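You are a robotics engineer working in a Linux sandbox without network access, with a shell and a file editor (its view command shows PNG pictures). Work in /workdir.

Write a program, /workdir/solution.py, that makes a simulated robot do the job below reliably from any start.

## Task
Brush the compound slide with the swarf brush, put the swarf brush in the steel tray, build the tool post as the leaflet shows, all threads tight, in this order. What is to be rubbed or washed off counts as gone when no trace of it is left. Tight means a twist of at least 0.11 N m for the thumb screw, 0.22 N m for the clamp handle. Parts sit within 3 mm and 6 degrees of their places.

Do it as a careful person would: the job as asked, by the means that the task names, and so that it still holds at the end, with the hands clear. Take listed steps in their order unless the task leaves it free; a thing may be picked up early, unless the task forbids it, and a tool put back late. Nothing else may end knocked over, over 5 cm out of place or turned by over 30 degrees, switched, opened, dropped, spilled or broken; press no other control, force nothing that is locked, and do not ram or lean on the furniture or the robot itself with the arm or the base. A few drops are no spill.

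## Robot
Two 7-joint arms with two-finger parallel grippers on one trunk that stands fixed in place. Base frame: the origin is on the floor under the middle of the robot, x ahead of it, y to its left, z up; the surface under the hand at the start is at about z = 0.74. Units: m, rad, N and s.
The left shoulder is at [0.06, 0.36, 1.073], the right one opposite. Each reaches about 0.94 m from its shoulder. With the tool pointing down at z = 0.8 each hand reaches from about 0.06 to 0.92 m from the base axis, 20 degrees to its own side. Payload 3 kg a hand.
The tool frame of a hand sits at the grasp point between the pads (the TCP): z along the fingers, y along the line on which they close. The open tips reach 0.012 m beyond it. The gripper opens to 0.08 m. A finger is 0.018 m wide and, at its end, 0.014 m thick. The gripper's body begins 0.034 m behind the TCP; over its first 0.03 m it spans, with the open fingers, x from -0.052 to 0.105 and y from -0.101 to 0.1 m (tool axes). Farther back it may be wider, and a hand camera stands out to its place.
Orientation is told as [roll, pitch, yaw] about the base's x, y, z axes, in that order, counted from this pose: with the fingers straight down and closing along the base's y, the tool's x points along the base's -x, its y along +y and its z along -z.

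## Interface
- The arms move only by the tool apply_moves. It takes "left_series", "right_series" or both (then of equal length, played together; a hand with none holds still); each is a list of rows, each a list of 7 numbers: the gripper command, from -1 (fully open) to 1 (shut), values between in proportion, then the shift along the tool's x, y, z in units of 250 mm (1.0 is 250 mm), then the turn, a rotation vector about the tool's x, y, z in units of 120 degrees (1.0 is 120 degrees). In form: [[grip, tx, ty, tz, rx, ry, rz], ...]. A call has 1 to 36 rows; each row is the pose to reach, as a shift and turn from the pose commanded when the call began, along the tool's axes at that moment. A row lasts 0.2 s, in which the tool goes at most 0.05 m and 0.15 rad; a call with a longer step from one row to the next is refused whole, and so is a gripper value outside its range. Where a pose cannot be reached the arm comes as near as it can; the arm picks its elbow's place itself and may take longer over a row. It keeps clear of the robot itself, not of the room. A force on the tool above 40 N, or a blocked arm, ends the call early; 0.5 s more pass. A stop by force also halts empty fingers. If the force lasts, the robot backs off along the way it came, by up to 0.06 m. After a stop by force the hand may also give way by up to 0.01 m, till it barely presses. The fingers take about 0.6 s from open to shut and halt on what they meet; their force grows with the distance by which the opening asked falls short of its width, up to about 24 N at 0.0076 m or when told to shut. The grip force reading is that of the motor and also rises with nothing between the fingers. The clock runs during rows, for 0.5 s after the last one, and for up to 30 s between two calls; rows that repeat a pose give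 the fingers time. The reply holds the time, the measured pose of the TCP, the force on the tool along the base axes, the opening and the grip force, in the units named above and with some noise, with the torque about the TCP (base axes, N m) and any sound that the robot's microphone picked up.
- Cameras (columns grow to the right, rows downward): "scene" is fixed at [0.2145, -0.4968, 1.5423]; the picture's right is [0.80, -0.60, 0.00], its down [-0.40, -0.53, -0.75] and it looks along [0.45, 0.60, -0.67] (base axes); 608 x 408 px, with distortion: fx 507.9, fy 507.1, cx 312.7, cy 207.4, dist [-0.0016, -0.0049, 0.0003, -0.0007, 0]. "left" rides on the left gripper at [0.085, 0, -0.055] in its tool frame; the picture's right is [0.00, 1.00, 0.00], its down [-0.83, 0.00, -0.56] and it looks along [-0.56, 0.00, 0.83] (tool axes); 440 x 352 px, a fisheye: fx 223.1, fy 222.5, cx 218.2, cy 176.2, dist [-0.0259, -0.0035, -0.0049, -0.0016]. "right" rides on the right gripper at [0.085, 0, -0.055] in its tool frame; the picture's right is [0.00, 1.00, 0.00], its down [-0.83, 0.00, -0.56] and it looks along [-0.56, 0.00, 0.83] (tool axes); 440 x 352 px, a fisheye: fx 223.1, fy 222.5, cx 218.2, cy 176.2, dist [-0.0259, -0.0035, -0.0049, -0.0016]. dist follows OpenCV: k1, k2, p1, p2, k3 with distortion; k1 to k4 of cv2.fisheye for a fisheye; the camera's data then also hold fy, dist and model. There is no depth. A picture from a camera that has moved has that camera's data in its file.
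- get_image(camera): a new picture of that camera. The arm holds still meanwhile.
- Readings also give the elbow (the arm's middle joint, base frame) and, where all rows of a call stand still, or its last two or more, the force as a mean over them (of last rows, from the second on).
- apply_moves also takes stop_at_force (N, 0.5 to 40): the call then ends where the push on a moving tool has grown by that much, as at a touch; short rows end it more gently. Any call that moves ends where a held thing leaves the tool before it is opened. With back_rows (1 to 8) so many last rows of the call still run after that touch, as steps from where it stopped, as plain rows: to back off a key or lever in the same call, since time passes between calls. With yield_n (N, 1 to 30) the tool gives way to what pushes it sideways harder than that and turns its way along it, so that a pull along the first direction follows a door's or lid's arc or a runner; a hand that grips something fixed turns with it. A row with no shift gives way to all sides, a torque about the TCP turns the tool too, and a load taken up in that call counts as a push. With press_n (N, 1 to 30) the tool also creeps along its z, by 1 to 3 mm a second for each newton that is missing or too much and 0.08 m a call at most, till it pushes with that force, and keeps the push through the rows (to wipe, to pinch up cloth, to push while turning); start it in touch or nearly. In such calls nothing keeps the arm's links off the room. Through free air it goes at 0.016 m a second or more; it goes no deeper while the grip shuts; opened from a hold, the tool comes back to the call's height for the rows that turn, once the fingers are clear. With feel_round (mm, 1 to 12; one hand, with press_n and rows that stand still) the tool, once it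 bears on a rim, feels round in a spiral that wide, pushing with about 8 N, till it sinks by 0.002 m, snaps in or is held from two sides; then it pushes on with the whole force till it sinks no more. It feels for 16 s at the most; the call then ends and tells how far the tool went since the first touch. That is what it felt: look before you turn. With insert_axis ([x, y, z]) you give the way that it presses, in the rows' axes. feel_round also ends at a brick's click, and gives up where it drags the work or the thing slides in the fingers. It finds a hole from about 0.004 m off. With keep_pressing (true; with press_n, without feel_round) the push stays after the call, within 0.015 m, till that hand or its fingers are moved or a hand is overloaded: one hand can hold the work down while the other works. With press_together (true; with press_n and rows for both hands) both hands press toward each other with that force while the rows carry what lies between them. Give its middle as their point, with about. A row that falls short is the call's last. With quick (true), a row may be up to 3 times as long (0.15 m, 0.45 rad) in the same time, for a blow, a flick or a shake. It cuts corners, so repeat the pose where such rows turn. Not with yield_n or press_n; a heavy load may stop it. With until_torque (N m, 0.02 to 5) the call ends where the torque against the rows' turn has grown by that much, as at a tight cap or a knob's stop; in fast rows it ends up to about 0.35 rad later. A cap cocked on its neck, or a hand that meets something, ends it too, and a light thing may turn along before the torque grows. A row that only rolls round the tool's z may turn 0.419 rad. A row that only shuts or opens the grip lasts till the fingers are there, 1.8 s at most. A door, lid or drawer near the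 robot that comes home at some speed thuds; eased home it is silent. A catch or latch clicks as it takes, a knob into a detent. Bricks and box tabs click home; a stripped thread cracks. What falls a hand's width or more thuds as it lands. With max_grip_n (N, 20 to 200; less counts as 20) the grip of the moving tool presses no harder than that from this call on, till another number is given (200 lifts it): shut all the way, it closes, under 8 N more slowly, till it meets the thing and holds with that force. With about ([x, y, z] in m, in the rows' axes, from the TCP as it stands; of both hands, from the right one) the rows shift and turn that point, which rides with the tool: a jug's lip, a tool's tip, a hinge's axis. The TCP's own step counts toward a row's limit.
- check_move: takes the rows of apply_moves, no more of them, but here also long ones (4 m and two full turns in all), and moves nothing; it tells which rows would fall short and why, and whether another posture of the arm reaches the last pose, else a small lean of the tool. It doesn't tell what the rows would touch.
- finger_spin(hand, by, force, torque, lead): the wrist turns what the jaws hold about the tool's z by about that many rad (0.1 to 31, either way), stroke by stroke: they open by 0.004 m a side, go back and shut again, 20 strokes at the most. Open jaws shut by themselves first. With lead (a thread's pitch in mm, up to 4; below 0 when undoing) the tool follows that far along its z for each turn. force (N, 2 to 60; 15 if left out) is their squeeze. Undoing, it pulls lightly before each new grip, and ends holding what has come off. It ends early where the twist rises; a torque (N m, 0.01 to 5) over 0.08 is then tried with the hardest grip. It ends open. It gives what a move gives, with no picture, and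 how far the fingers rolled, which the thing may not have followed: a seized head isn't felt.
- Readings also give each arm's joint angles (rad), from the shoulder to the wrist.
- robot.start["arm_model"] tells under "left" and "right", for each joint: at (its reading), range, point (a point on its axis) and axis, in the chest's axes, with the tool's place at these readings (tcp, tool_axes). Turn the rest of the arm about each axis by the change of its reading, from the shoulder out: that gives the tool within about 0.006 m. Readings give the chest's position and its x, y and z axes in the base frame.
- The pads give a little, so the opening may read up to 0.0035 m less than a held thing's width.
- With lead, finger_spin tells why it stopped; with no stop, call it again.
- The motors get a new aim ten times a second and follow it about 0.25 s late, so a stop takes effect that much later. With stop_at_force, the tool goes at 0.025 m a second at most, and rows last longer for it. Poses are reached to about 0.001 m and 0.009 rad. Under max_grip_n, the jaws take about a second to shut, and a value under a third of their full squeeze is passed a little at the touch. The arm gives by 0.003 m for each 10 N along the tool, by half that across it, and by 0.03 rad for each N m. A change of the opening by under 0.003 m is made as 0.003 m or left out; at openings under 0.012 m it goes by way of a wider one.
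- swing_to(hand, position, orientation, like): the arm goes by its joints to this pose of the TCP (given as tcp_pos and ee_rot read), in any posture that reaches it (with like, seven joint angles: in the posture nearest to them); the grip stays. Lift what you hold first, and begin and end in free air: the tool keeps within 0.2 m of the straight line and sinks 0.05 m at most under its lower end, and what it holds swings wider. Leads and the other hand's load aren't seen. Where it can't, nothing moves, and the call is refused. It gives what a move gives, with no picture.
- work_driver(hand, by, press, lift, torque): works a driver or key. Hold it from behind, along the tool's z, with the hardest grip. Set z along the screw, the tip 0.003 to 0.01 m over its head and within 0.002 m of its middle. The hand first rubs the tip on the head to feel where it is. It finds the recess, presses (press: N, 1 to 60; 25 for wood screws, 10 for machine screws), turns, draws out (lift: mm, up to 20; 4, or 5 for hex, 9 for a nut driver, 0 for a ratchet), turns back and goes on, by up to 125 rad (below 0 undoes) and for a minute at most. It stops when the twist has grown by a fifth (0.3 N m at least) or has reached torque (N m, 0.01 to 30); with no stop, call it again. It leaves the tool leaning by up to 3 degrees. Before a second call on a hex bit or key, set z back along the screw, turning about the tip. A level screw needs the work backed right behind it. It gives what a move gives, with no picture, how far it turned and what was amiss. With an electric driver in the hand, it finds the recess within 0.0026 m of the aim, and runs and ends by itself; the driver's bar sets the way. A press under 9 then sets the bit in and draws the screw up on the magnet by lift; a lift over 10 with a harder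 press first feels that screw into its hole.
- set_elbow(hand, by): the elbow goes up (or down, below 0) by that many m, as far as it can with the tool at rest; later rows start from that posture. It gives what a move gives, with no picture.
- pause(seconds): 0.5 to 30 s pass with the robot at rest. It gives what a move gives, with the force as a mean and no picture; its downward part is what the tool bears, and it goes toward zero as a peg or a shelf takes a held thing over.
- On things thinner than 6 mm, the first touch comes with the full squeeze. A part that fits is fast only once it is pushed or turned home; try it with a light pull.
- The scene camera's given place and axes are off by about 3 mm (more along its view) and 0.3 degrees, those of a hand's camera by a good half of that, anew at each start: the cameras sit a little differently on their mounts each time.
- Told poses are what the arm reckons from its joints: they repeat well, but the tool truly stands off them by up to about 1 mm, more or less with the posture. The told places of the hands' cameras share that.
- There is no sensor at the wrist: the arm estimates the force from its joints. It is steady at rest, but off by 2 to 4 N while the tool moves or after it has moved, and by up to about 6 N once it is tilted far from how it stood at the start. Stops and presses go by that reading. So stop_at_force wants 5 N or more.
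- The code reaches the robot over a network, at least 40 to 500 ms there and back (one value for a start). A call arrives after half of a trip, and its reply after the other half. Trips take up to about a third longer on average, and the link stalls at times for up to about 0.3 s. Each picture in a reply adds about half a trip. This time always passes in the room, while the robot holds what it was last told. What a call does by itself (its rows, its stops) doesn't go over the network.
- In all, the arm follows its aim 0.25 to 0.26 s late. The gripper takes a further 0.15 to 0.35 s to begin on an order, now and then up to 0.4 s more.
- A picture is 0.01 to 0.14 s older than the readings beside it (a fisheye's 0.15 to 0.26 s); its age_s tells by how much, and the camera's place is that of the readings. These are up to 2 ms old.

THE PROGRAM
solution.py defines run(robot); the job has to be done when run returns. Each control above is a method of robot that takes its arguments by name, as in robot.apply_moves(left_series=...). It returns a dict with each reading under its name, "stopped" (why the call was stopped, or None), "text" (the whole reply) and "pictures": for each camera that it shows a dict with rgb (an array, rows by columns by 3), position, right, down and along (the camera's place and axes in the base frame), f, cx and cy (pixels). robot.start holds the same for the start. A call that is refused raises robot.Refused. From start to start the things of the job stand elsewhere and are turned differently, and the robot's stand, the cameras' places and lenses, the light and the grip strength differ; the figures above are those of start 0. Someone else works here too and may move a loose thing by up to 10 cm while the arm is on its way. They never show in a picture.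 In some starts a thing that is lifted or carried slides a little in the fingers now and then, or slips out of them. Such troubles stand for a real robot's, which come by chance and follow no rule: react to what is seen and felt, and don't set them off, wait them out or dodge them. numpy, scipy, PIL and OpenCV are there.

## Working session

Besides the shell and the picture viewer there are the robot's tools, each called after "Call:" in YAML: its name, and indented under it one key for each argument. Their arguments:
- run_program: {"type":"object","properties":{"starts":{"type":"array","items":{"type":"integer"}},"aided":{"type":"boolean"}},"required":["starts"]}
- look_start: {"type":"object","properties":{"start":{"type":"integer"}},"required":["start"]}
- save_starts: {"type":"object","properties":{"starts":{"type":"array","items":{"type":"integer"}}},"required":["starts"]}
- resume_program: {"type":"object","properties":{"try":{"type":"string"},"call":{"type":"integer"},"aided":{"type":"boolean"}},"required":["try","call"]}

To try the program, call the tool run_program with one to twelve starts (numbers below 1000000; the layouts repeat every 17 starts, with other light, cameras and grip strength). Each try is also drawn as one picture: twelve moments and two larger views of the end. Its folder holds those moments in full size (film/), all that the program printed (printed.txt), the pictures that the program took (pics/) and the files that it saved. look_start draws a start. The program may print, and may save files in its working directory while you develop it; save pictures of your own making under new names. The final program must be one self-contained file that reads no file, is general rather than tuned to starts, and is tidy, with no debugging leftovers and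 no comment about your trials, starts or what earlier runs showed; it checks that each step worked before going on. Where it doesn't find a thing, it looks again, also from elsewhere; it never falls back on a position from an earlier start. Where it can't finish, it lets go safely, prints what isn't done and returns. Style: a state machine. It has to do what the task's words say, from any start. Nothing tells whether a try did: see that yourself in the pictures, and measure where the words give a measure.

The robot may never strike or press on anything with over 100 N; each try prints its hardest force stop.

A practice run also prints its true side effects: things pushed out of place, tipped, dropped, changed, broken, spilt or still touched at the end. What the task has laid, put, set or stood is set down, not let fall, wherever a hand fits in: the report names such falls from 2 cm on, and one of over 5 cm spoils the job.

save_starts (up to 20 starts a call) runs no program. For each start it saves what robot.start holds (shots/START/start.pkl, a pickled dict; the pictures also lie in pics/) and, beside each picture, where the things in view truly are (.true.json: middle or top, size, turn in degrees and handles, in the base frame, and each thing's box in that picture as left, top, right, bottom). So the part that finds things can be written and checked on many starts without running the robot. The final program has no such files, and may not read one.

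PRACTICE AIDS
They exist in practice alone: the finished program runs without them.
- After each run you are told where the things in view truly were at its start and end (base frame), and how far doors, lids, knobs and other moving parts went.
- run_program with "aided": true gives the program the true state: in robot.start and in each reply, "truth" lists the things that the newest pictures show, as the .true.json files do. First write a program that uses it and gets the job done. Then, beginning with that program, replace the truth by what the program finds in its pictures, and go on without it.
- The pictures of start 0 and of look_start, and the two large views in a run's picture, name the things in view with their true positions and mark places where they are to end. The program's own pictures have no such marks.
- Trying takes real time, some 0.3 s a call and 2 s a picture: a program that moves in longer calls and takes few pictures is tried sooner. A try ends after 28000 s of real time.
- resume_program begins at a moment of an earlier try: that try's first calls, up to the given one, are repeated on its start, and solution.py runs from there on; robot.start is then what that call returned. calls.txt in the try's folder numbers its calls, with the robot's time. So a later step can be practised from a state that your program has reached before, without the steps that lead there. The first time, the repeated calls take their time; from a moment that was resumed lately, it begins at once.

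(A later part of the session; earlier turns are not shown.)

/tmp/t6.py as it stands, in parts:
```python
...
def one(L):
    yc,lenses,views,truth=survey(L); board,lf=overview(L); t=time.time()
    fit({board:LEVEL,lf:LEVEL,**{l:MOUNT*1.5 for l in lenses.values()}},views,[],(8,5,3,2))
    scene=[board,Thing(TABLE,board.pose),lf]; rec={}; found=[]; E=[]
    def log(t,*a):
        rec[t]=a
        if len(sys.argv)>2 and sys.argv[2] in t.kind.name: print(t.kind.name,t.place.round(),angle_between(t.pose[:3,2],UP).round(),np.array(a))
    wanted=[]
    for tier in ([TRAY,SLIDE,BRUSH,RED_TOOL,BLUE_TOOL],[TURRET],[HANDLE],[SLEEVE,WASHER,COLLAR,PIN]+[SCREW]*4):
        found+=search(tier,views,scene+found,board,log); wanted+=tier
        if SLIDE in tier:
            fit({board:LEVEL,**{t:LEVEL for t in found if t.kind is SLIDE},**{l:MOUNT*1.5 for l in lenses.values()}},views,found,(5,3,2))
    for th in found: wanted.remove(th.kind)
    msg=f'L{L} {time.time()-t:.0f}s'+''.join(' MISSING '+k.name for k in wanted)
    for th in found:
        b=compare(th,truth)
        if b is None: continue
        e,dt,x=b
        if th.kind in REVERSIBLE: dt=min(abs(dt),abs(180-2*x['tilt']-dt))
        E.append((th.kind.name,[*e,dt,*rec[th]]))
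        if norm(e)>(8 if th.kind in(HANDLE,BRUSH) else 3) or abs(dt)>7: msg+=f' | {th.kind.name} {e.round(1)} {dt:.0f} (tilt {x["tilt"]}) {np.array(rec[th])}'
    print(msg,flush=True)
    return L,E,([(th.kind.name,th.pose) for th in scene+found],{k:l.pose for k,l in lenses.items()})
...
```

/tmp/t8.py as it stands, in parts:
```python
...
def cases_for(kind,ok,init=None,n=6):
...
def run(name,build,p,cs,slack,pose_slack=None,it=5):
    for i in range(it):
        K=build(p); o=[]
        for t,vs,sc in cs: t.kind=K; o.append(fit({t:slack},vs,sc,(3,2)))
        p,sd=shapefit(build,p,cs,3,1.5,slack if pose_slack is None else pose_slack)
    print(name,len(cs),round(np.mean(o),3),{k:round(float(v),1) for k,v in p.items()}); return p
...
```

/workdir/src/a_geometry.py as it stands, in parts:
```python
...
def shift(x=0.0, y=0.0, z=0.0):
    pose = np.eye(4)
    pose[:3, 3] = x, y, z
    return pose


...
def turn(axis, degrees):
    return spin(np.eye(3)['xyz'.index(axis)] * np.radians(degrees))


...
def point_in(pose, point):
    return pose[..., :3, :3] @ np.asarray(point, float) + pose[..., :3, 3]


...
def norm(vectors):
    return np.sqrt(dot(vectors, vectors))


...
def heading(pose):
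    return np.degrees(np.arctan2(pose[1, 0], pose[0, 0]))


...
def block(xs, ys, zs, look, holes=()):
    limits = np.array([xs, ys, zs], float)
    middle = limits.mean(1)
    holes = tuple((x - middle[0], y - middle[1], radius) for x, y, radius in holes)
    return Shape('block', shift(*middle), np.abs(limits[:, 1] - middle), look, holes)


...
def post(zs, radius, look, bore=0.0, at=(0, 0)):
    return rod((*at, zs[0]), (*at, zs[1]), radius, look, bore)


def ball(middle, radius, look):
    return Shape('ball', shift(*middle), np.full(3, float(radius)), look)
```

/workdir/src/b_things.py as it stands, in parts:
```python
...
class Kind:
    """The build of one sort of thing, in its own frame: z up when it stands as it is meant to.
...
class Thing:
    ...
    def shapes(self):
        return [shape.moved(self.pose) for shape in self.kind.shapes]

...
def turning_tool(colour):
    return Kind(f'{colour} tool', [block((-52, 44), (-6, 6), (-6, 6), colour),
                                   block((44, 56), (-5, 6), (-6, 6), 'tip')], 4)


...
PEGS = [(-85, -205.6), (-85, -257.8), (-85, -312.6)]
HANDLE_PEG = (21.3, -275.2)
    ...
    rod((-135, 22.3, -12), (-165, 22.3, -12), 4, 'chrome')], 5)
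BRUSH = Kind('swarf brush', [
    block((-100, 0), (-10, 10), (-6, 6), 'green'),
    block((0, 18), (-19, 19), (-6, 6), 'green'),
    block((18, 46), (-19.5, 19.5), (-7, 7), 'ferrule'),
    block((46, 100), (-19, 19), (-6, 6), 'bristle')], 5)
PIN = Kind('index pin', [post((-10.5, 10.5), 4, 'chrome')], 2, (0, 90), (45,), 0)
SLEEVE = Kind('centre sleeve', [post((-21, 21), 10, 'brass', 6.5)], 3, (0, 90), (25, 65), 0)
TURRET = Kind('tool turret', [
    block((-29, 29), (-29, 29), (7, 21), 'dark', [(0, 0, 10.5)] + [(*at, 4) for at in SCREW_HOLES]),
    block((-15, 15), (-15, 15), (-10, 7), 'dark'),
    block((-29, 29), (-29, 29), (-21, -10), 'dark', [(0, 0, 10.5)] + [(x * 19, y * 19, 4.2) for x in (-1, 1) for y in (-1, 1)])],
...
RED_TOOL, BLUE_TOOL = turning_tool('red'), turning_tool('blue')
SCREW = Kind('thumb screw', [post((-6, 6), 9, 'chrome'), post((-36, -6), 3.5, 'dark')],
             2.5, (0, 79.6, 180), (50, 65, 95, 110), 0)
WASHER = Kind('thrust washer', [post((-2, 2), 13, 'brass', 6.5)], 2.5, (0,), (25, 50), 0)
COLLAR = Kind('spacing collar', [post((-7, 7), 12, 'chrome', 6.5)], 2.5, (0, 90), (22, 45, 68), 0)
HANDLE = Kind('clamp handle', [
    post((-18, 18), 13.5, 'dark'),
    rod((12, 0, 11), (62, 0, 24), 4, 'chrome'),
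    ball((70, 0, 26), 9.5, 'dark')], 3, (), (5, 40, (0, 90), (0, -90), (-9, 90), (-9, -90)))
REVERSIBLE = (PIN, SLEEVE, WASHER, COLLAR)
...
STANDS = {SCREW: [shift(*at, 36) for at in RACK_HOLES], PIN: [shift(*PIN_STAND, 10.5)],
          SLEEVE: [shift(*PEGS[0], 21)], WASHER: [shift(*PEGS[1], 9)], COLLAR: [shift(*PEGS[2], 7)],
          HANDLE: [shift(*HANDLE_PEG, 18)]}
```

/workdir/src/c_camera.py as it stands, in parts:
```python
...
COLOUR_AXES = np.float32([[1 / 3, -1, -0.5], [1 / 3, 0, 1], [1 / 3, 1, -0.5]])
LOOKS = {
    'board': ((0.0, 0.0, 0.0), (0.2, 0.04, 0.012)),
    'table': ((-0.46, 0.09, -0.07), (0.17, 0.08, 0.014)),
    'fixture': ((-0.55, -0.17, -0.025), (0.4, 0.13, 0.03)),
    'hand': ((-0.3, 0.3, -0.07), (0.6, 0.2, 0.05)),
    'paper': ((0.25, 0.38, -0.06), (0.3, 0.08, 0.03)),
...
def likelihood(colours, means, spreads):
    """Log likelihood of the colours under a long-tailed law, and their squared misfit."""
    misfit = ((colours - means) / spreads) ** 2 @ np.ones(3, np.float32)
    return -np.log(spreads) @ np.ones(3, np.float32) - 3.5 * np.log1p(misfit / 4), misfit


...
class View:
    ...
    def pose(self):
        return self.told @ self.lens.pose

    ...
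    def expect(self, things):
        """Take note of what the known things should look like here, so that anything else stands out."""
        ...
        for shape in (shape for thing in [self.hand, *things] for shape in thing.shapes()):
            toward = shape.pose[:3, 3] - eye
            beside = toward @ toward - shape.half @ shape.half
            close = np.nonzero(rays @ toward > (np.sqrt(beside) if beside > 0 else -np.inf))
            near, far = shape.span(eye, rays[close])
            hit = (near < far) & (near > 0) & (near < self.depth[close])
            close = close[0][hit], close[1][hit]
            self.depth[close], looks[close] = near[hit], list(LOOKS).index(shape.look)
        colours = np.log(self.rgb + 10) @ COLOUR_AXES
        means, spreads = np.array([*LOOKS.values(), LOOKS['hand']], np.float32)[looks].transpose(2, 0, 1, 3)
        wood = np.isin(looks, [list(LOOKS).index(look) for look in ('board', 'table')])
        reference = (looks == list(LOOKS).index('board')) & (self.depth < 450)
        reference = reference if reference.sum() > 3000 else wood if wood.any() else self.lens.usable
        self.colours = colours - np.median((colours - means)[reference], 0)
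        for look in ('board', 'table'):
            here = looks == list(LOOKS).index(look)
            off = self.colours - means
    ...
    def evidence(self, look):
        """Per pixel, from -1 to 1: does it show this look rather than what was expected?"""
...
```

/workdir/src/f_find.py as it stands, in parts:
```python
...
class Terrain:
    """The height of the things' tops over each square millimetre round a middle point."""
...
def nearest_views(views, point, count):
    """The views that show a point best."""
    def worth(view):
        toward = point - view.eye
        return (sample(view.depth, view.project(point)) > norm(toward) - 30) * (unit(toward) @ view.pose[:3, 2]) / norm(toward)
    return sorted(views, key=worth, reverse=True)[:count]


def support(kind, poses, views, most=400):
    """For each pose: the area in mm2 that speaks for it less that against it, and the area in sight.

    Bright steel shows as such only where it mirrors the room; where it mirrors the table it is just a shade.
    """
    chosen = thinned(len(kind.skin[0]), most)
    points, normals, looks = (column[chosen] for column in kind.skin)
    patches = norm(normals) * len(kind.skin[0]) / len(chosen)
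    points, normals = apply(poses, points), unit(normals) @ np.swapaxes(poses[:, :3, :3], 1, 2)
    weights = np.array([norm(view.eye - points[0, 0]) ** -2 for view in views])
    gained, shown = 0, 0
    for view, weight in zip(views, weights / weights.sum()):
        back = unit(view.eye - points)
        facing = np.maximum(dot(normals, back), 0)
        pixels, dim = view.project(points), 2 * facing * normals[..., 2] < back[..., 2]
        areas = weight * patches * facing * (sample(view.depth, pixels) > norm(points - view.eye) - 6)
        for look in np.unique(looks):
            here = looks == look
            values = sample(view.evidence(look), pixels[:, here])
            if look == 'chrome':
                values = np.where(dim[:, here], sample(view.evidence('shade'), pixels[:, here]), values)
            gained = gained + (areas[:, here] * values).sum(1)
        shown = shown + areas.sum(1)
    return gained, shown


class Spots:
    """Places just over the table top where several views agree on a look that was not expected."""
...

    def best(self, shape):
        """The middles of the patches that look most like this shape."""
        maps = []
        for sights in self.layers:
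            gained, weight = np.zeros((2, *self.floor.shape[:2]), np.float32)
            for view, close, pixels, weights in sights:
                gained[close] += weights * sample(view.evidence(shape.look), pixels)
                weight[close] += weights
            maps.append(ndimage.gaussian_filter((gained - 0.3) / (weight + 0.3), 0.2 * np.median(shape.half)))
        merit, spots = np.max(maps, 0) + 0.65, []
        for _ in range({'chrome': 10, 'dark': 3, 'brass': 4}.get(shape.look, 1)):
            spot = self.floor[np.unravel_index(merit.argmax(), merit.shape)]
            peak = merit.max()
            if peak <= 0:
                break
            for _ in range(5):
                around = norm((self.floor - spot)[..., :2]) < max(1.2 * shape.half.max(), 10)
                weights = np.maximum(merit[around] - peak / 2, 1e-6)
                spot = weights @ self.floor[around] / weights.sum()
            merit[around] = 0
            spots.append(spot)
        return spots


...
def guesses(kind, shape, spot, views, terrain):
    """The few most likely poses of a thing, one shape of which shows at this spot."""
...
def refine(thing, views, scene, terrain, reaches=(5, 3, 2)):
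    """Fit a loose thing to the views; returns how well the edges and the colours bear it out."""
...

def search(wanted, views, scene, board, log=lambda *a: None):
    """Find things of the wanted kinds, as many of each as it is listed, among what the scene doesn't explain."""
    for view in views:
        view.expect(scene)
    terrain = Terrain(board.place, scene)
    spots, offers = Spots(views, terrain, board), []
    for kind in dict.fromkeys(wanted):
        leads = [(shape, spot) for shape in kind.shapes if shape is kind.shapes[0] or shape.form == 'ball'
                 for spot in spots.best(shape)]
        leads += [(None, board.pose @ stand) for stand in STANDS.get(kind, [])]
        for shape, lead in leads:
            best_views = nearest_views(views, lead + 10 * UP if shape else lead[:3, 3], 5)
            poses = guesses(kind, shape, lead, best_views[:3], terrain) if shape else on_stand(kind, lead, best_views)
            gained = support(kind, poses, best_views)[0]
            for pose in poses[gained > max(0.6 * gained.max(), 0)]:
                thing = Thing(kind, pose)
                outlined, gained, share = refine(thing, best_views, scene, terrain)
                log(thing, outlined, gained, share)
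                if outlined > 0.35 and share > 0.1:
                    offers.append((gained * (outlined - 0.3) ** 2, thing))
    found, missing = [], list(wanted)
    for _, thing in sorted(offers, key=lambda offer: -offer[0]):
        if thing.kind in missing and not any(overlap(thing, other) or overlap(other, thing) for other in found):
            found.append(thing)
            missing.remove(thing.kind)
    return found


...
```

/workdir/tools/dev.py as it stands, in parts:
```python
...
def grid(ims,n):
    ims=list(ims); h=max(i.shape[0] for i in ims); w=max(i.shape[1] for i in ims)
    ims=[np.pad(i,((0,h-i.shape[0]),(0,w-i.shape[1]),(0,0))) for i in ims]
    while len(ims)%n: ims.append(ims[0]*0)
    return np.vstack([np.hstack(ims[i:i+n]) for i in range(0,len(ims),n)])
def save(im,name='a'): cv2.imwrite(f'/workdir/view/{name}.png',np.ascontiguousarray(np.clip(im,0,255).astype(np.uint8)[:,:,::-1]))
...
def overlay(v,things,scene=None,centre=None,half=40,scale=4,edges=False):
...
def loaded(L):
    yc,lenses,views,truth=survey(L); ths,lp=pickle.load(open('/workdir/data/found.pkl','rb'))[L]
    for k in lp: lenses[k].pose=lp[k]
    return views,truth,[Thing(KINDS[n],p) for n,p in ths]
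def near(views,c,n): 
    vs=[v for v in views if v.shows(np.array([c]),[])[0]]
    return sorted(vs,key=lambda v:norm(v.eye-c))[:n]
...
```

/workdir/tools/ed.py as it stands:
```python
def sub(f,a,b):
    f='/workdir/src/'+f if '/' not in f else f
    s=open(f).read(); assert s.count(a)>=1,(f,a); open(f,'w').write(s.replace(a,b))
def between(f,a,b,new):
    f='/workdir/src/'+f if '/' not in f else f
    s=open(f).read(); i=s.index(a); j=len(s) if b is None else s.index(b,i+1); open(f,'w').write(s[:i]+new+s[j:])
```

View /workdir/view/a.png

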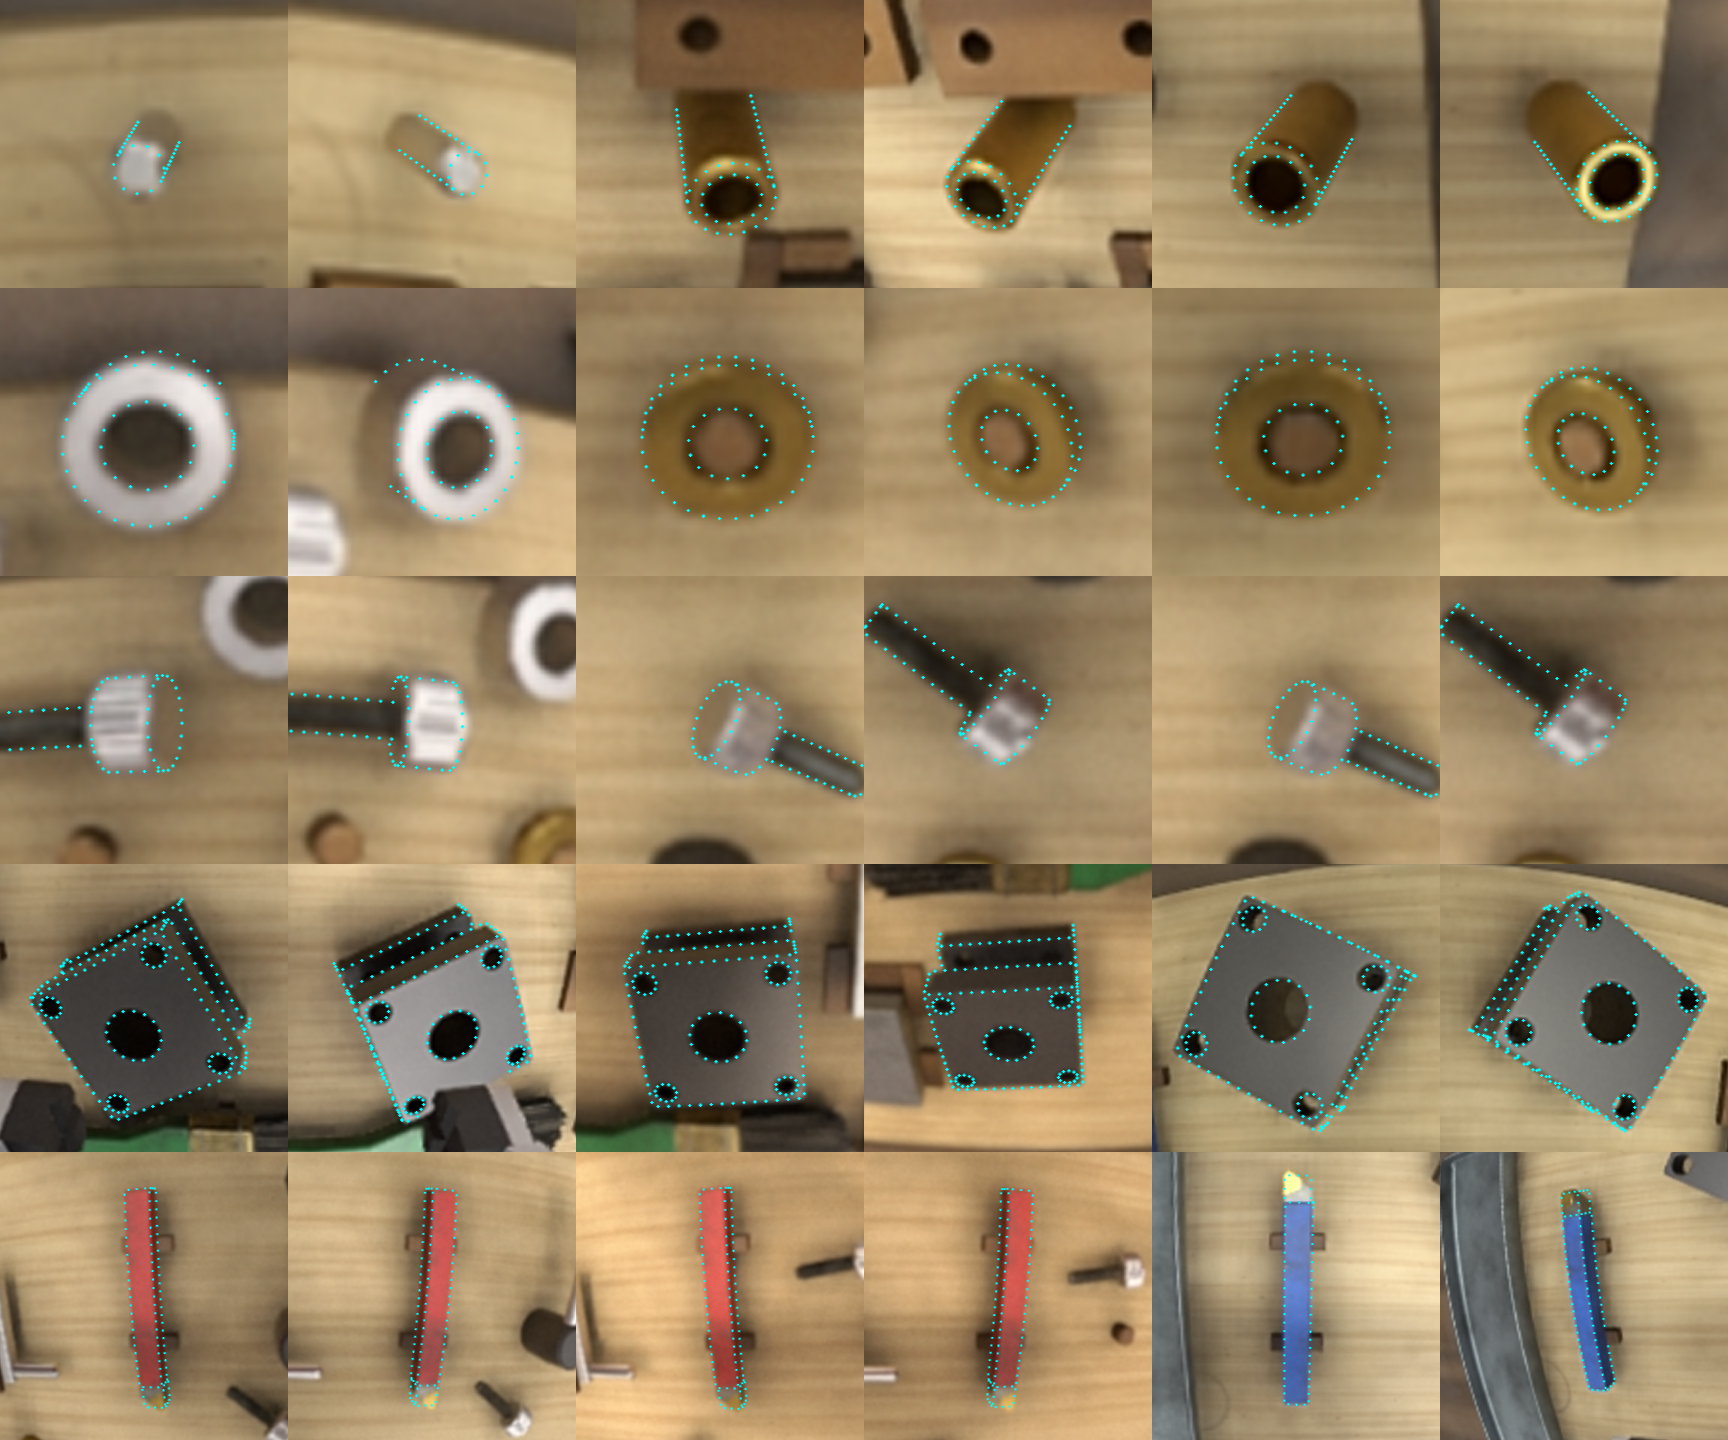

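```bash
cd /workdir; python - <<'E'
exec(open('/workdir/tools/ed.py').read())
sub('b_things.py',"[post((-10.5, 10.5), 4, 'chrome')], 2,","[post((-10.5, 10.5), 3.6, 'chrome')], 1.6,")
sub('b_things.py',"post((-21, 21), 10, 'brass', 6.5)","post((-20.5, 20.5), 9.6, 'brass', 6.4)")
sub('b_things.py',"shift(*PEGS[0], 21)","shift(*PEGS[0], 20.5)")
sub('b_things.py',"post((-7, 7), 12, 'chrome', 6.5)","post((-6.8, 6.8), 11.6, 'chrome', 6.3)")
sub('b_things.py',"post((-2, 2), 13, 'brass', 6.5)","post((-1.7, 1.7), 12.8, 'brass', 6.1)")
sub('b_things.py',"[post((-6, 6), 9, 'chrome'), post((-36, -6), 3.5, 'dark')]","[post((-5.6, 5.4), 8.7, 'chrome'), post((-35.5, -5.6), 3.6, 'dark')]")
sub('b_things.py',"(0, 79.6, 180)","(0, 80.2, 180)")
sub('b_things.py',"[(0, 0, 10.5)]","[(0, 0, 10.1)]")
sub('b_things.py',"block((-15, 15), (-15, 15), (-10, 7), 'dark')","block((-16, 16), (-16, 16), (-10, 7), 'dark')")
sub('b_things.py',"[(0, 0, 10.1)] + [(x * 19, y * 19, 4.2) for x in (-1, 1) for y in (-1, 1)])],","[(0, 0, 10.1)])],")
sub('b_things.py',"block((44, 56), (-5, 6), (-6, 6), 'tip')","block((44, 56), (-5, 6), (-6, 5), 'tip')")
E
export OMP_NUM_THREADS=1 OPENBLAS_NUM_THREADS=1; time python /tmp/t6.py | cut -c1-420 | grep -v '^L[0-9]* [0-9]*s$'
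```

```text
L3 19s | swarf brush [ 0.5  0.9 -3. ] 9 (tilt 1) [   0.46 2769.2     0.56]
L6 18s | blue tool [ 0.1 -3.3  0.5] 2 (tilt 0) [  0.53 772.3    0.6 ]
L9 17s | spacing collar [-186.9  380.    -1.5] 46 (tilt 44) [ 0.5  50.03  0.14]
tray            17 med [-0.1 -0.4 -0.   0. ] mad [0.9 0.9 0.  0. ] min [0.59, 10467.1, 0.62] med [0.73, 11266.45, 0.66]
compound slide  17 med [0.  0.7 0.3 0. ] mad [0.5 0.5 0.  0. ] min [0.59, 6968.33, 0.65] med [0.71, 7400.32, 0.69]
red tool        17 med [-0.  -0.1 -0.   0.3] mad [0.4 0.5 0.5 0.2] min [0.73, 1014.49, 0.69] med [0.79, 1110.77, 0.75]
blue tool       17 med [ 0.1 -0.4 -0.   0.6] mad [0.8 0.7 0.8 0.5] min [0.53, 772.3, 0.6] med [0.8, 959.27, 0.75]
swarf brush     17 med [-1.2  1.5  0.9  2.6] mad [1.4 0.8 0.7 0.7] min [0.44, 2333.07, 0.47] med [0.48, 2554.54, 0.51]
tool turret     17 med [-0.2 -0.3 -0.   0. ] mad [0.5 0.6 0.  0. ] min [0.63, 1167.49, 0.25] med [0.78, 3695.38, 0.74]
clamp handle    17 med [ 0.1 -0.1 -0.8  0.2] mad [0.3 0.4 0.4 0.7] min [0.65, 337.08, 0.24] med [0.7, 742.17, 0.49]
centre sleeve   17 med [ 0.1 -0.3 -0.5  0. ] mad [0.5 0.7 0.  0. ] min [0.74, 334.62, 0.54] med [0.79, 438.01, 0.67]
spacing collar  17 med [-0.  -0.  -0.2  0. ] mad [0.5 0.3 0.  0. ] min [0.5, 50.03, 0.14] med [0.82, 254.96, 0.5]
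thrust washer   17 med [-0.4 -0.1 -0.6  3.3] mad [0.5 0.4 0.4 0.8] min [0.71, 189.63, 0.41] med [0.78, 216.4, 0.47]
thumb screw     68 med [-0.   0.1  0.   0.2] mad [0.5 0.7 0.  0. ] min [0.63, 124.19, 0.29] med [0.75, 215.19, 0.51]
index pin       17 med [-0.2 -0.1  0.5  0. ] mad [0.8 0.5 0.  0. ] min [0.58, 27.51, 0.25] med [0.69, 41.38, 0.39]
real	2m44.149s
user	5m7.127s
sys	0m0.423s
```

```bash
cd /workdir; cat > /tmp/t9.py <<'E'
__name__='x'; exec(open('/tmp/t8.py').read())
ims=[]
def look(cs,half,n=3,off=(0,0,0),sz=144):
    for t,vs,sc in cs[:n]: ims.extend(overlay(v,[t],sc,point_in(t.pose,off),half,sz/half) for v in vs[:2])
def hb(p): return Kind('h',[post((-18,p['m']),p['r0'],'dark',0),post((p['m'],p['t']),p['r1'],'dark'),rod((12,0,p['z0']),(62,0,p['z1']),p['lr'],'chrome'),ball((p['bx'],0,p['bz']),p['br'],'dark')],3)
cs=cases_for(HANDLE,lambda e,dt,x:True); run('handle',hb,dict(m=4,r0=13.7,r1=13,t=18,z0=11,z1=24,lr=4,bx=70,bz=26,br=9.5),cs,FREE*.3,it=7); look(cs[::5],60,3,(30,0,5),216)
def bb(p): return Kind('b',[block((p['e'],p['m']),(-p['w0'],p['w0']),(-p['h0'],p['h0']),'green'),block((p['m'],p['n']),(-p['w1'],p['w1']),(-p['h0'],p['h0']),'green'),block((p['n2'],p['f0']),(-p['w2'],p['w2']),(-p['h1'],p['h1']),'green'),block((p['f0'],p['f1']),(-p['w3'],p['w3']),(-7,p['h2']),'ferrule'),block((p['f1'],100),(-p['w4'],p['w4']),(-p['h3'],p['h3']),'bristle')],4)
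def init(L,t,sc): t.pose=sc[0].pose@shift(-85,155,13.3)@turn('z',-90)
cs=cases_for(BRUSH,lambda e,dt,x:True,init); run('brush',bb,dict(e=-102,m=-45,w0=11,h0=6,n=-5,w1=8,n2=2,f0=18,w2=19,h1=6,f1=46,w3=19.5,h2=7,w4=19,h3=6),cs,LEVEL*[.1,.1,1,1,1,.02],it=7); look(cs[::5],140,3,(0,0,5),216)
save(grid(ims,4))
E
python /tmp/t9.py
```

```text
handle 15 0.715 {'m': -0.5, 'r0': 13.7, 'r1': 12.1, 't': 17.9, 'z0': 10.9, 'z1': 23.0, 'lr': 3.3, 'bx': 69.9, 'bz': 26.1, 'br': 9.7}
brush 15 0.577 {'e': -103.5, 'm': -44.2, 'w0': 8.4, 'h0': 4.9, 'n': -5.7, 'w1': 7.6, 'n2': 3.2, 'f0': 19.1, 'w2': 17.4, 'h1': 5.6, 'f1': 46.0, 'w3': 18.4, 'h2': 7.1, 'w4': 18.1, 'h3': 6.2}
```

View /workdir/view/a.png

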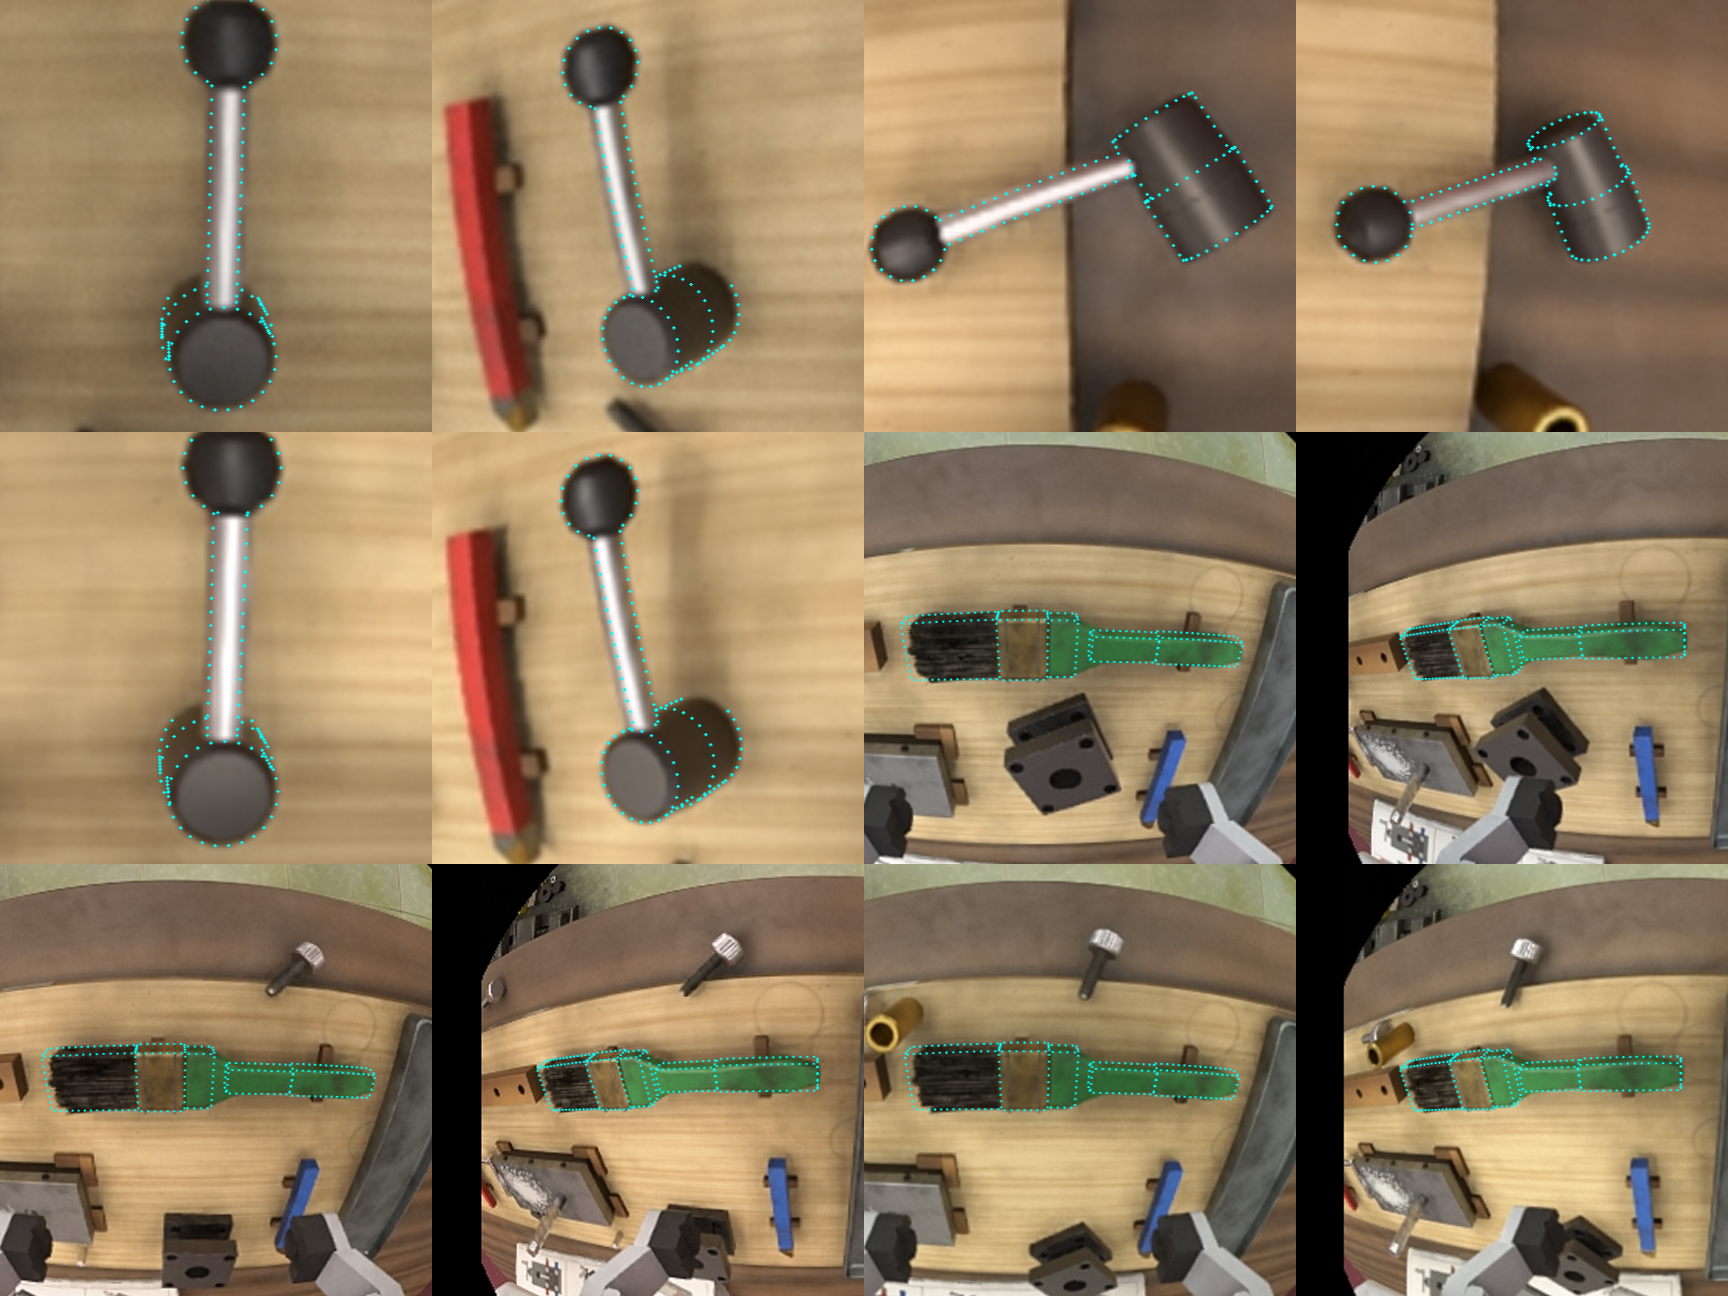

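```bash
cd /workdir; python - <<'E'
exec(open('/workdir/tools/ed.py').read())
between('b_things.py',"BRUSH = ","PIN = ",'''BRUSH = Kind('swarf brush', [
    block((-103, 3), (-8.2, 8.2), (-5, 5), 'green'),
    block((3, 19), (-17.5, 17.5), (-5.6, 5.6), 'green'),
    block((19, 46), (-18.5, 18.5), (-7, 7), 'ferrule'),
    block((46, 98), (-18, 18), (-6, 6), 'bristle')], 4)
''')
between('b_things.py',"    post((-18, 18), 13.5","], 3, (), (5",'''    post((-18, 0), 13.7, 'dark'),
    post((0, 18), 12.1, 'dark'),
    rod((12, 0, 10.9), (62, 0, 23.2), 3.4, 'chrome'),
    ball((70, 0, 26), 9.7, 'dark')''')
sub('b_things.py',"shift(*HANDLE_PEG, 18)","shift(*HANDLE_PEG, 19)")
sub('f_find.py','''    def best(self, shape):
        """The middles of the patches that look most like this shape."""''','''    def best(self, shape, look):
        """The middles of the patches of this shape's size that have most of the look."""''')
sub('f_find.py',"view.evidence(shape.look)","view.evidence(look)")
sub('f_find.py',"{'chrome': 10, 'dark': 3, 'brass': 4}.get(shape.look, 1)","{'chrome': 10, 'shade': 10, 'dark': 3, 'brass': 4}.get(look, 1)")
sub('f_find.py',"spots.best(shape)]","spots.best(shape, 'shade' if by_shade else shape.look)]")
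sub('f_find.py',"scene, board, log=","scene, board, by_shade=False, log=")
sub('f_find.py',"outlined > 0.35 and share > 0.1:","outlined > 0.42 and outlined + share > 0.75:")
sub('/tmp/t6.py',"board,log); wanted+=tier","board,False,log); wanted+=tier")
sub('/tmp/t6.py',"    msg=f'L","""    if wanted:
        more=search(wanted,views,scene+found,board,True,log); found+=more
        for th in more: wanted.remove(th.kind); print('second',th.kind.name,rec[th])
    msg=f'L""")
E
export OMP_NUM_THREADS=1 OPENBLAS_NUM_THREADS=1; time python /tmp/t6.py 9,3 collar | cut -c1-420 | tail -32
```

```text
spacing collar [651.   8. 766.] 73.0 [ 0.43 77.88  0.2 ]
spacing collar [651.   8. 765.] 76.0 [ 0.42 83.88  0.22]
spacing collar [652.  12. 779.] 48.0 [ 0.47 22.82  0.05]
spacing collar [ 873. -210.  762.] 102.0 [  0.45 130.46   0.35]
spacing collar [ 873. -210.  763.] 68.0 [  0.47 117.5    0.31]
spacing collar [ 873. -211.  767.] 71.0 [ 0.42 91.61  0.25]
spacing collar [ 872. -211.  766.] 72.0 [ 0.42 97.85  0.27]
spacing collar [659.   9. 769.] 108.0 [ 0.49 38.95  0.1 ]
spacing collar [662.  12. 767.] 48.0 [ 0.44 82.21  0.2 ]
spacing collar [612. -52. 765.] 65.0 [  0.39 106.5    0.27]
L3 23s
spacing collar [ 632. -144.  766.] 56.0 [ 0.48 71.1   0.18]
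spacing collar [ 632. -145.  767.] 90.0 [ 0.48 50.31  0.12]
spacing collar [ 631. -145.  767.] 90.0 [ 0.43 39.65  0.1 ]
spacing collar [ 678. -170.  770.] 48.0 [ 0.38 23.74  0.05]
spacing collar [ 681. -162.  767.] 90.0 [ 0.38 59.42  0.15]
spacing collar [842. 151. 767.] 90.0 [ 0.48 70.68  0.22]
spacing collar [842. 152. 767.] 90.0 [ 0.47 82.42  0.25]
spacing collar [843. 154. 767.] 90.0 [  0.48 108.61   0.33]
spacing collar [572.  23. 752.] 90.0 [ 0.5  37.52  0.11]
spacing collar [572.  23. 752.] 90.0 [ 0.5  50.42  0.14]
spacing collar [572.  23. 751.] 90.0 [ 0.5  44.5   0.12]
spacing collar [757.  26. 795.] 55.0 [  0.27 -42.29  -0.11]
spacing collar [757.  24. 794.] 55.0 [ 0.29 27.63  0.06]
spacing collar [ 920. -130.  785.] 57.0 [ 0.27 98.68  0.22]
spacing collar [ 923. -132.  784.] 111.0 [  0.23 158.25   0.38]
spacing collar [ 923. -132.  785.] 70.0 [  0.24 154.82   0.38]
spacing collar [928.  12. 776.] 66.0 [  0.46 121.63   0.3 ]
spacing collar [931.  14. 778.] 60.0 [  0.43 113.47   0.32]
spacing collar [928.  12. 777.] 113.0 [  0.45 119.76   0.29]
second spacing collar (np.float64(0.45596724605851935), np.float64(121.63057599625064), np.float64(0.29760676085116144))
L9 26s | spacing collar [169.1 368.7  23.4] 22 (tilt 44) [  0.46 121.63   0.3 ]
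real	0m26.894s
user	0m47.004s
sys	0m0.591s
```

```bash
cd /workdir; cat > /tmp/v5.py <<'E'
exec(open('/workdir/tools/dev.py').read())
ims=[]
views,truth,scene=loaded(9); scene=[t for t in scene if t.kind is not COLLAR]
x=[x for x in truth if 'collar' in x['name']][0]; c=np.array(x['centre'])*1000; print(x,scene[2].place,heading(scene[2].pose))
for c in (c,np.array([925,-60,776.])):
  for v in near(views,c,3):
    v.expect(scene); h=40 if c[0]<900 else 100; ims.append(overlay(v,[] if h==40 else scene[2:3],scene,centre=c,half=h,scale=120/h)); raw=v.raw
    v.raw=np.dstack([v.evidence(look)*127+128 for look in('chrome','shade','shade')]); ims.append(overlay(v,[],centre=c,half=h,scale=120/h))
save(grid(ims,6))
E
python /tmp/v5.py
```

```text
{'name': 'spacing collar', 'centre': [0.759, -0.357, 0.753], 'size': [0.024, 0.024, 0.014], 'yaw': -125.0, 'tilt': 44, 'foot_top_z': [0.737, 0.769]} [915.58  -0.54 739.97] -3.0238816435177123
```

View /workdir/view/a.png

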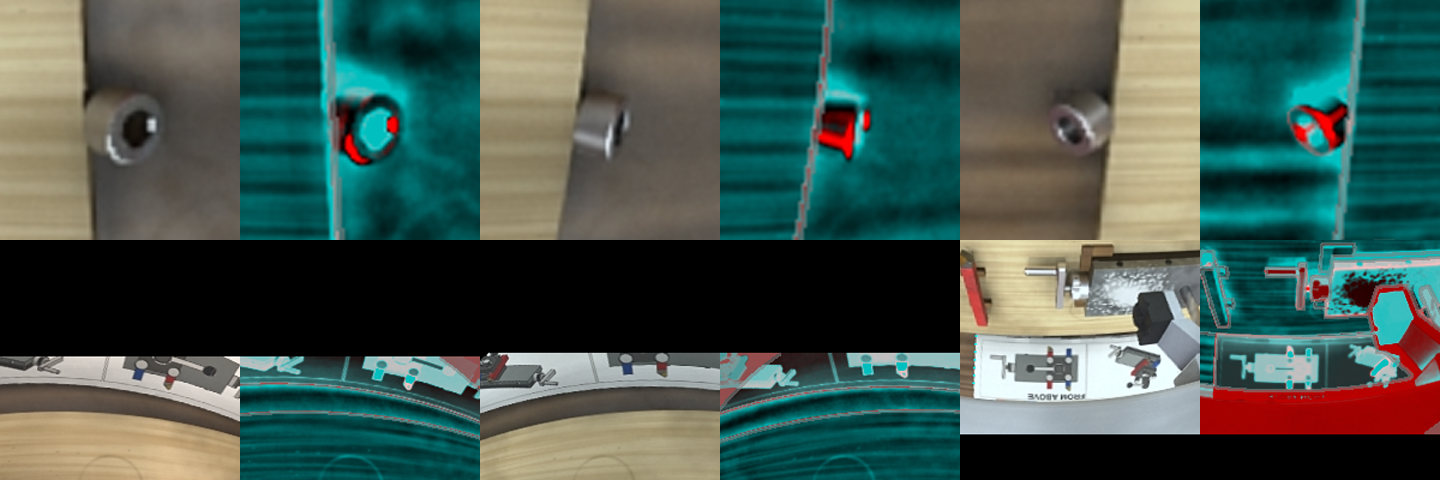

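```bash
cd /workdir; python - <<'E'
exec(open('/workdir/tools/ed.py').read())
between('c_camera.py',"        colours = np.log(self.rgb",None,'''        where = {look: looks == i for i, look in enumerate(LOOKS)}
        colours = np.log(self.rgb + 10) @ COLOUR_AXES
        means, spreads = np.array([*LOOKS.values(), LOOKS['hand']], np.float32)[looks].transpose(2, 0, 1, 3)
        choices = (where['board'] & (self.depth < 450), where['board'] | where['table'], self.lens.usable)
        reference = next(pixels for pixels in choices if pixels.sum() > 3000)
        self.colours = colours - np.median((colours - means)[reference], 0)
        off = self.colours - means
        for look, tighter in (('board', (0.8, 0.9, 0.9)), ('table', (0.8, 0.55, 0.9))):
            plain = (where[look] & (norm(off / spreads) < 3.5)).astype(np.float32)
            local = cv2.blur(off * plain[..., None], (25, 25)) / (cv2.blur(plain, (25, 25))[..., None] + 0.03)
            means[where[look]] += local[where[look]]
            spreads[where[look]] *= np.float32(tighter)
        self.expected, misfit = likelihood(self.colours, means, spreads)
        even = (ndimage.maximum_filter(looks, 4) == ndimage.minimum_filter(looks, 4)) & (looks < len(LOOKS))
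        self.telling = np.float32(np.where(even, 1, 0.4) * ~where['paper'])
        self.on_table = where['table']
        self.evidences = {'shade': np.clip((means - self.colours)[..., 0] / 0.3 - 0.4, -1, 0.5) * self.telling,
                          'odd': np.clip(misfit / 5 - 1, -1, 1) * self.telling}

    def evidence(self, look):
        """Per pixel, from -1 to 1: does it show this look rather than what was expected?"""
        if look not in self.evidences:
            likely, misfit = likelihood(self.colours, *np.float32(LOOKS[look]))
            value = np.clip(np.minimum((likely - self.expected) / 2.5, 1.3 - misfit / 7), -1, 1)
            if look in ('dark', 'chrome'):
                value[self.on_table] = np.maximum(value, 0.3 * self.evidences['odd'])[self.on_table]
            self.evidences[look] = np.float32(value * self.telling)
        return self.evidences[look]
''')
sub('f_find.py',"'shade' if by_shade else","'odd' if any_look else")
sub('f_find.py',"by_shade=False","any_look=False")
sub('f_find.py',"'shade': 10,","'odd': 10,")
sub('f_find.py',"outlined > 0.42 and outlined + share > 0.75:","outlined > 0.5 and outlined + share > 0.78:")
E
export OMP_NUM_THREADS=1 OPENBLAS_NUM_THREADS=1; time python /tmp/t6.py | cut -c1-420 | grep -v '^L[0-9]* [0-9]*s$'
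```

```text
L4 24s | thumb screw [-0.6  1.1  0.4] 7 (tilt 80) [  0.7  171.93   0.41]
L6 18s | blue tool [ 0.1 -3.3  0.5] 2 (tilt 0) [  0.53 772.3    0.6 ]
L9 23s MISSING spacing collar
tray            17 med [-0.1 -0.5 -0.   0. ] mad [0.9 0.9 0.  0. ] min [0.59, 10467.1, 0.62] med [0.73, 11266.45, 0.66]
compound slide  17 med [0.  0.7 0.3 0. ] mad [0.5 0.5 0.  0. ] min [0.59, 6964.79, 0.64] med [0.71, 7388.66, 0.69]
red tool        17 med [-0.  -0.1 -0.   0.3] mad [0.4 0.5 0.5 0.2] min [0.73, 1014.49, 0.69] med [0.79, 1110.77, 0.75]
swarf brush     17 med [-0.4  1.7  0.4  0. ] mad [0.7 0.7 0.4 0.5] min [0.53, 2447.34, 0.58] med [0.61, 2575.47, 0.61]
blue tool       17 med [ 0.1 -0.4 -0.   0.6] mad [0.8 0.7 0.8 0.5] min [0.53, 772.3, 0.6] med [0.8, 959.27, 0.75]
tool turret     17 med [-0.2 -0.3 -0.   0. ] mad [0.6 0.7 0.  0. ] min [0.63, 1512.93, 0.32] med [0.78, 3649.02, 0.72]
clamp handle    17 med [ 0.  -0.2 -0.3 -0.5] mad [0.5 0.6 0.4 0.2] min [0.61, 481.49, 0.31] med [0.75, 825.27, 0.55]
centre sleeve   17 med [ 0.1 -0.3 -0.5  0. ] mad [0.5 0.7 0.  0. ] min [0.74, 334.65, 0.54] med [0.79, 422.83, 0.67]
spacing collar  16 med [ 0.  -0.1 -0.2  0. ] mad [0.5 0.2 0.  0. ] min [0.65, 122.05, 0.35] med [0.83, 257.02, 0.51]
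thrust washer   17 med [-0.4 -0.1 -0.5  3. ] mad [0.5 0.4 0.3 0.7] min [0.71, 189.94, 0.41] med [0.79, 216.63, 0.47]
thumb screw     68 med [-0.   0.   0.   0.2] mad [0.5 0.7 0.  0. ] min [0.62, 156.64, 0.37] med [0.75, 213.41, 0.51]
index pin       17 med [-0.2 -0.1  0.5  0. ] mad [0.8 0.6 0.  0. ] min [0.59, 24.05, 0.22] med [0.69, 41.53, 0.41]
real	3m6.289s
user	5m48.476s
sys	0m0.736s
```

```bash
cd /workdir; cat > /tmp/v5.py <<'E'
exec(open('/workdir/tools/dev.py').read())
views,truth,scene=loaded(9); scene=[t for t in scene if t.kind is not COLLAR]; board=scene[0]
x=[x for x in truth if 'collar' in x['name']][0]; c=np.array(x['centre'])*1000
for v in views: v.expect(scene)
terrain=Terrain(board.place,scene); sp=Spots(views,terrain,board)
for look in('chrome','odd'): print(look,[(s-c).round().astype(int).tolist() for s in sp.best(COLLAR.shapes[0],look)])
vs=nearest_views(views,c,5); ims=[]
c0=c.copy(); c0[2]=740
for p in guesses(COLLAR,COLLAR.shapes[0],c0,vs[:3],terrain):
    t=Thing(COLLAR,p); print(t.place-c,t.pose[:3,2],support(COLLAR,p[None],vs)); r=refine(t,vs,scene,terrain); print('  ',t.place-c,t.pose[:3,2],np.array(r))
    ims+=[overlay(v,[t],scene,c,30,4) for v in vs]
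save(grid(ims,5))
E
python /tmp/v5.py
```

```text
chrome [[-76, 192, 2], [0, -1, -13], [34, 511, 44], [30, 533, 44], [18, -4, -13], [23, 496, 44], [-22, -2, -13], [11, 272, 19], [10, 536, 44], [43, 526, 42]]
odd [[-77, 188, 2], [-87, 170, 2], [1, 0, -13], [17, 516, 44], [15, 5, -12], [-78, 458, 4], [-87, 536, 5], [-78, 480, 5], [-13, 6, -12], [1, 267, 10]]
[ 2.77  0.14 -3.41] [-0.23 -0.14  0.96] (array([30.25]), array([490.85]))
   [ 1.43  0.97 -6.29] [0. 0. 1.] [ 0.52 26.7   0.06]
[ 5.51 -1.55 -0.07] [ 0.42 -0.85  0.32] (array([23.51]), array([388.38]))
   [ 6.14  1.13 -3.67] [ 0.48 -0.82  0.32] [ 0.38 35.82  0.1 ]
[ 0.75  1.5  -0.27] [-0.06 -0.71  0.71] (array([38.59]), array([441.69]))
   [-0.01  0.68 -0.31] [-0.03 -0.77  0.64] [0.68 3.26 0.01]
```

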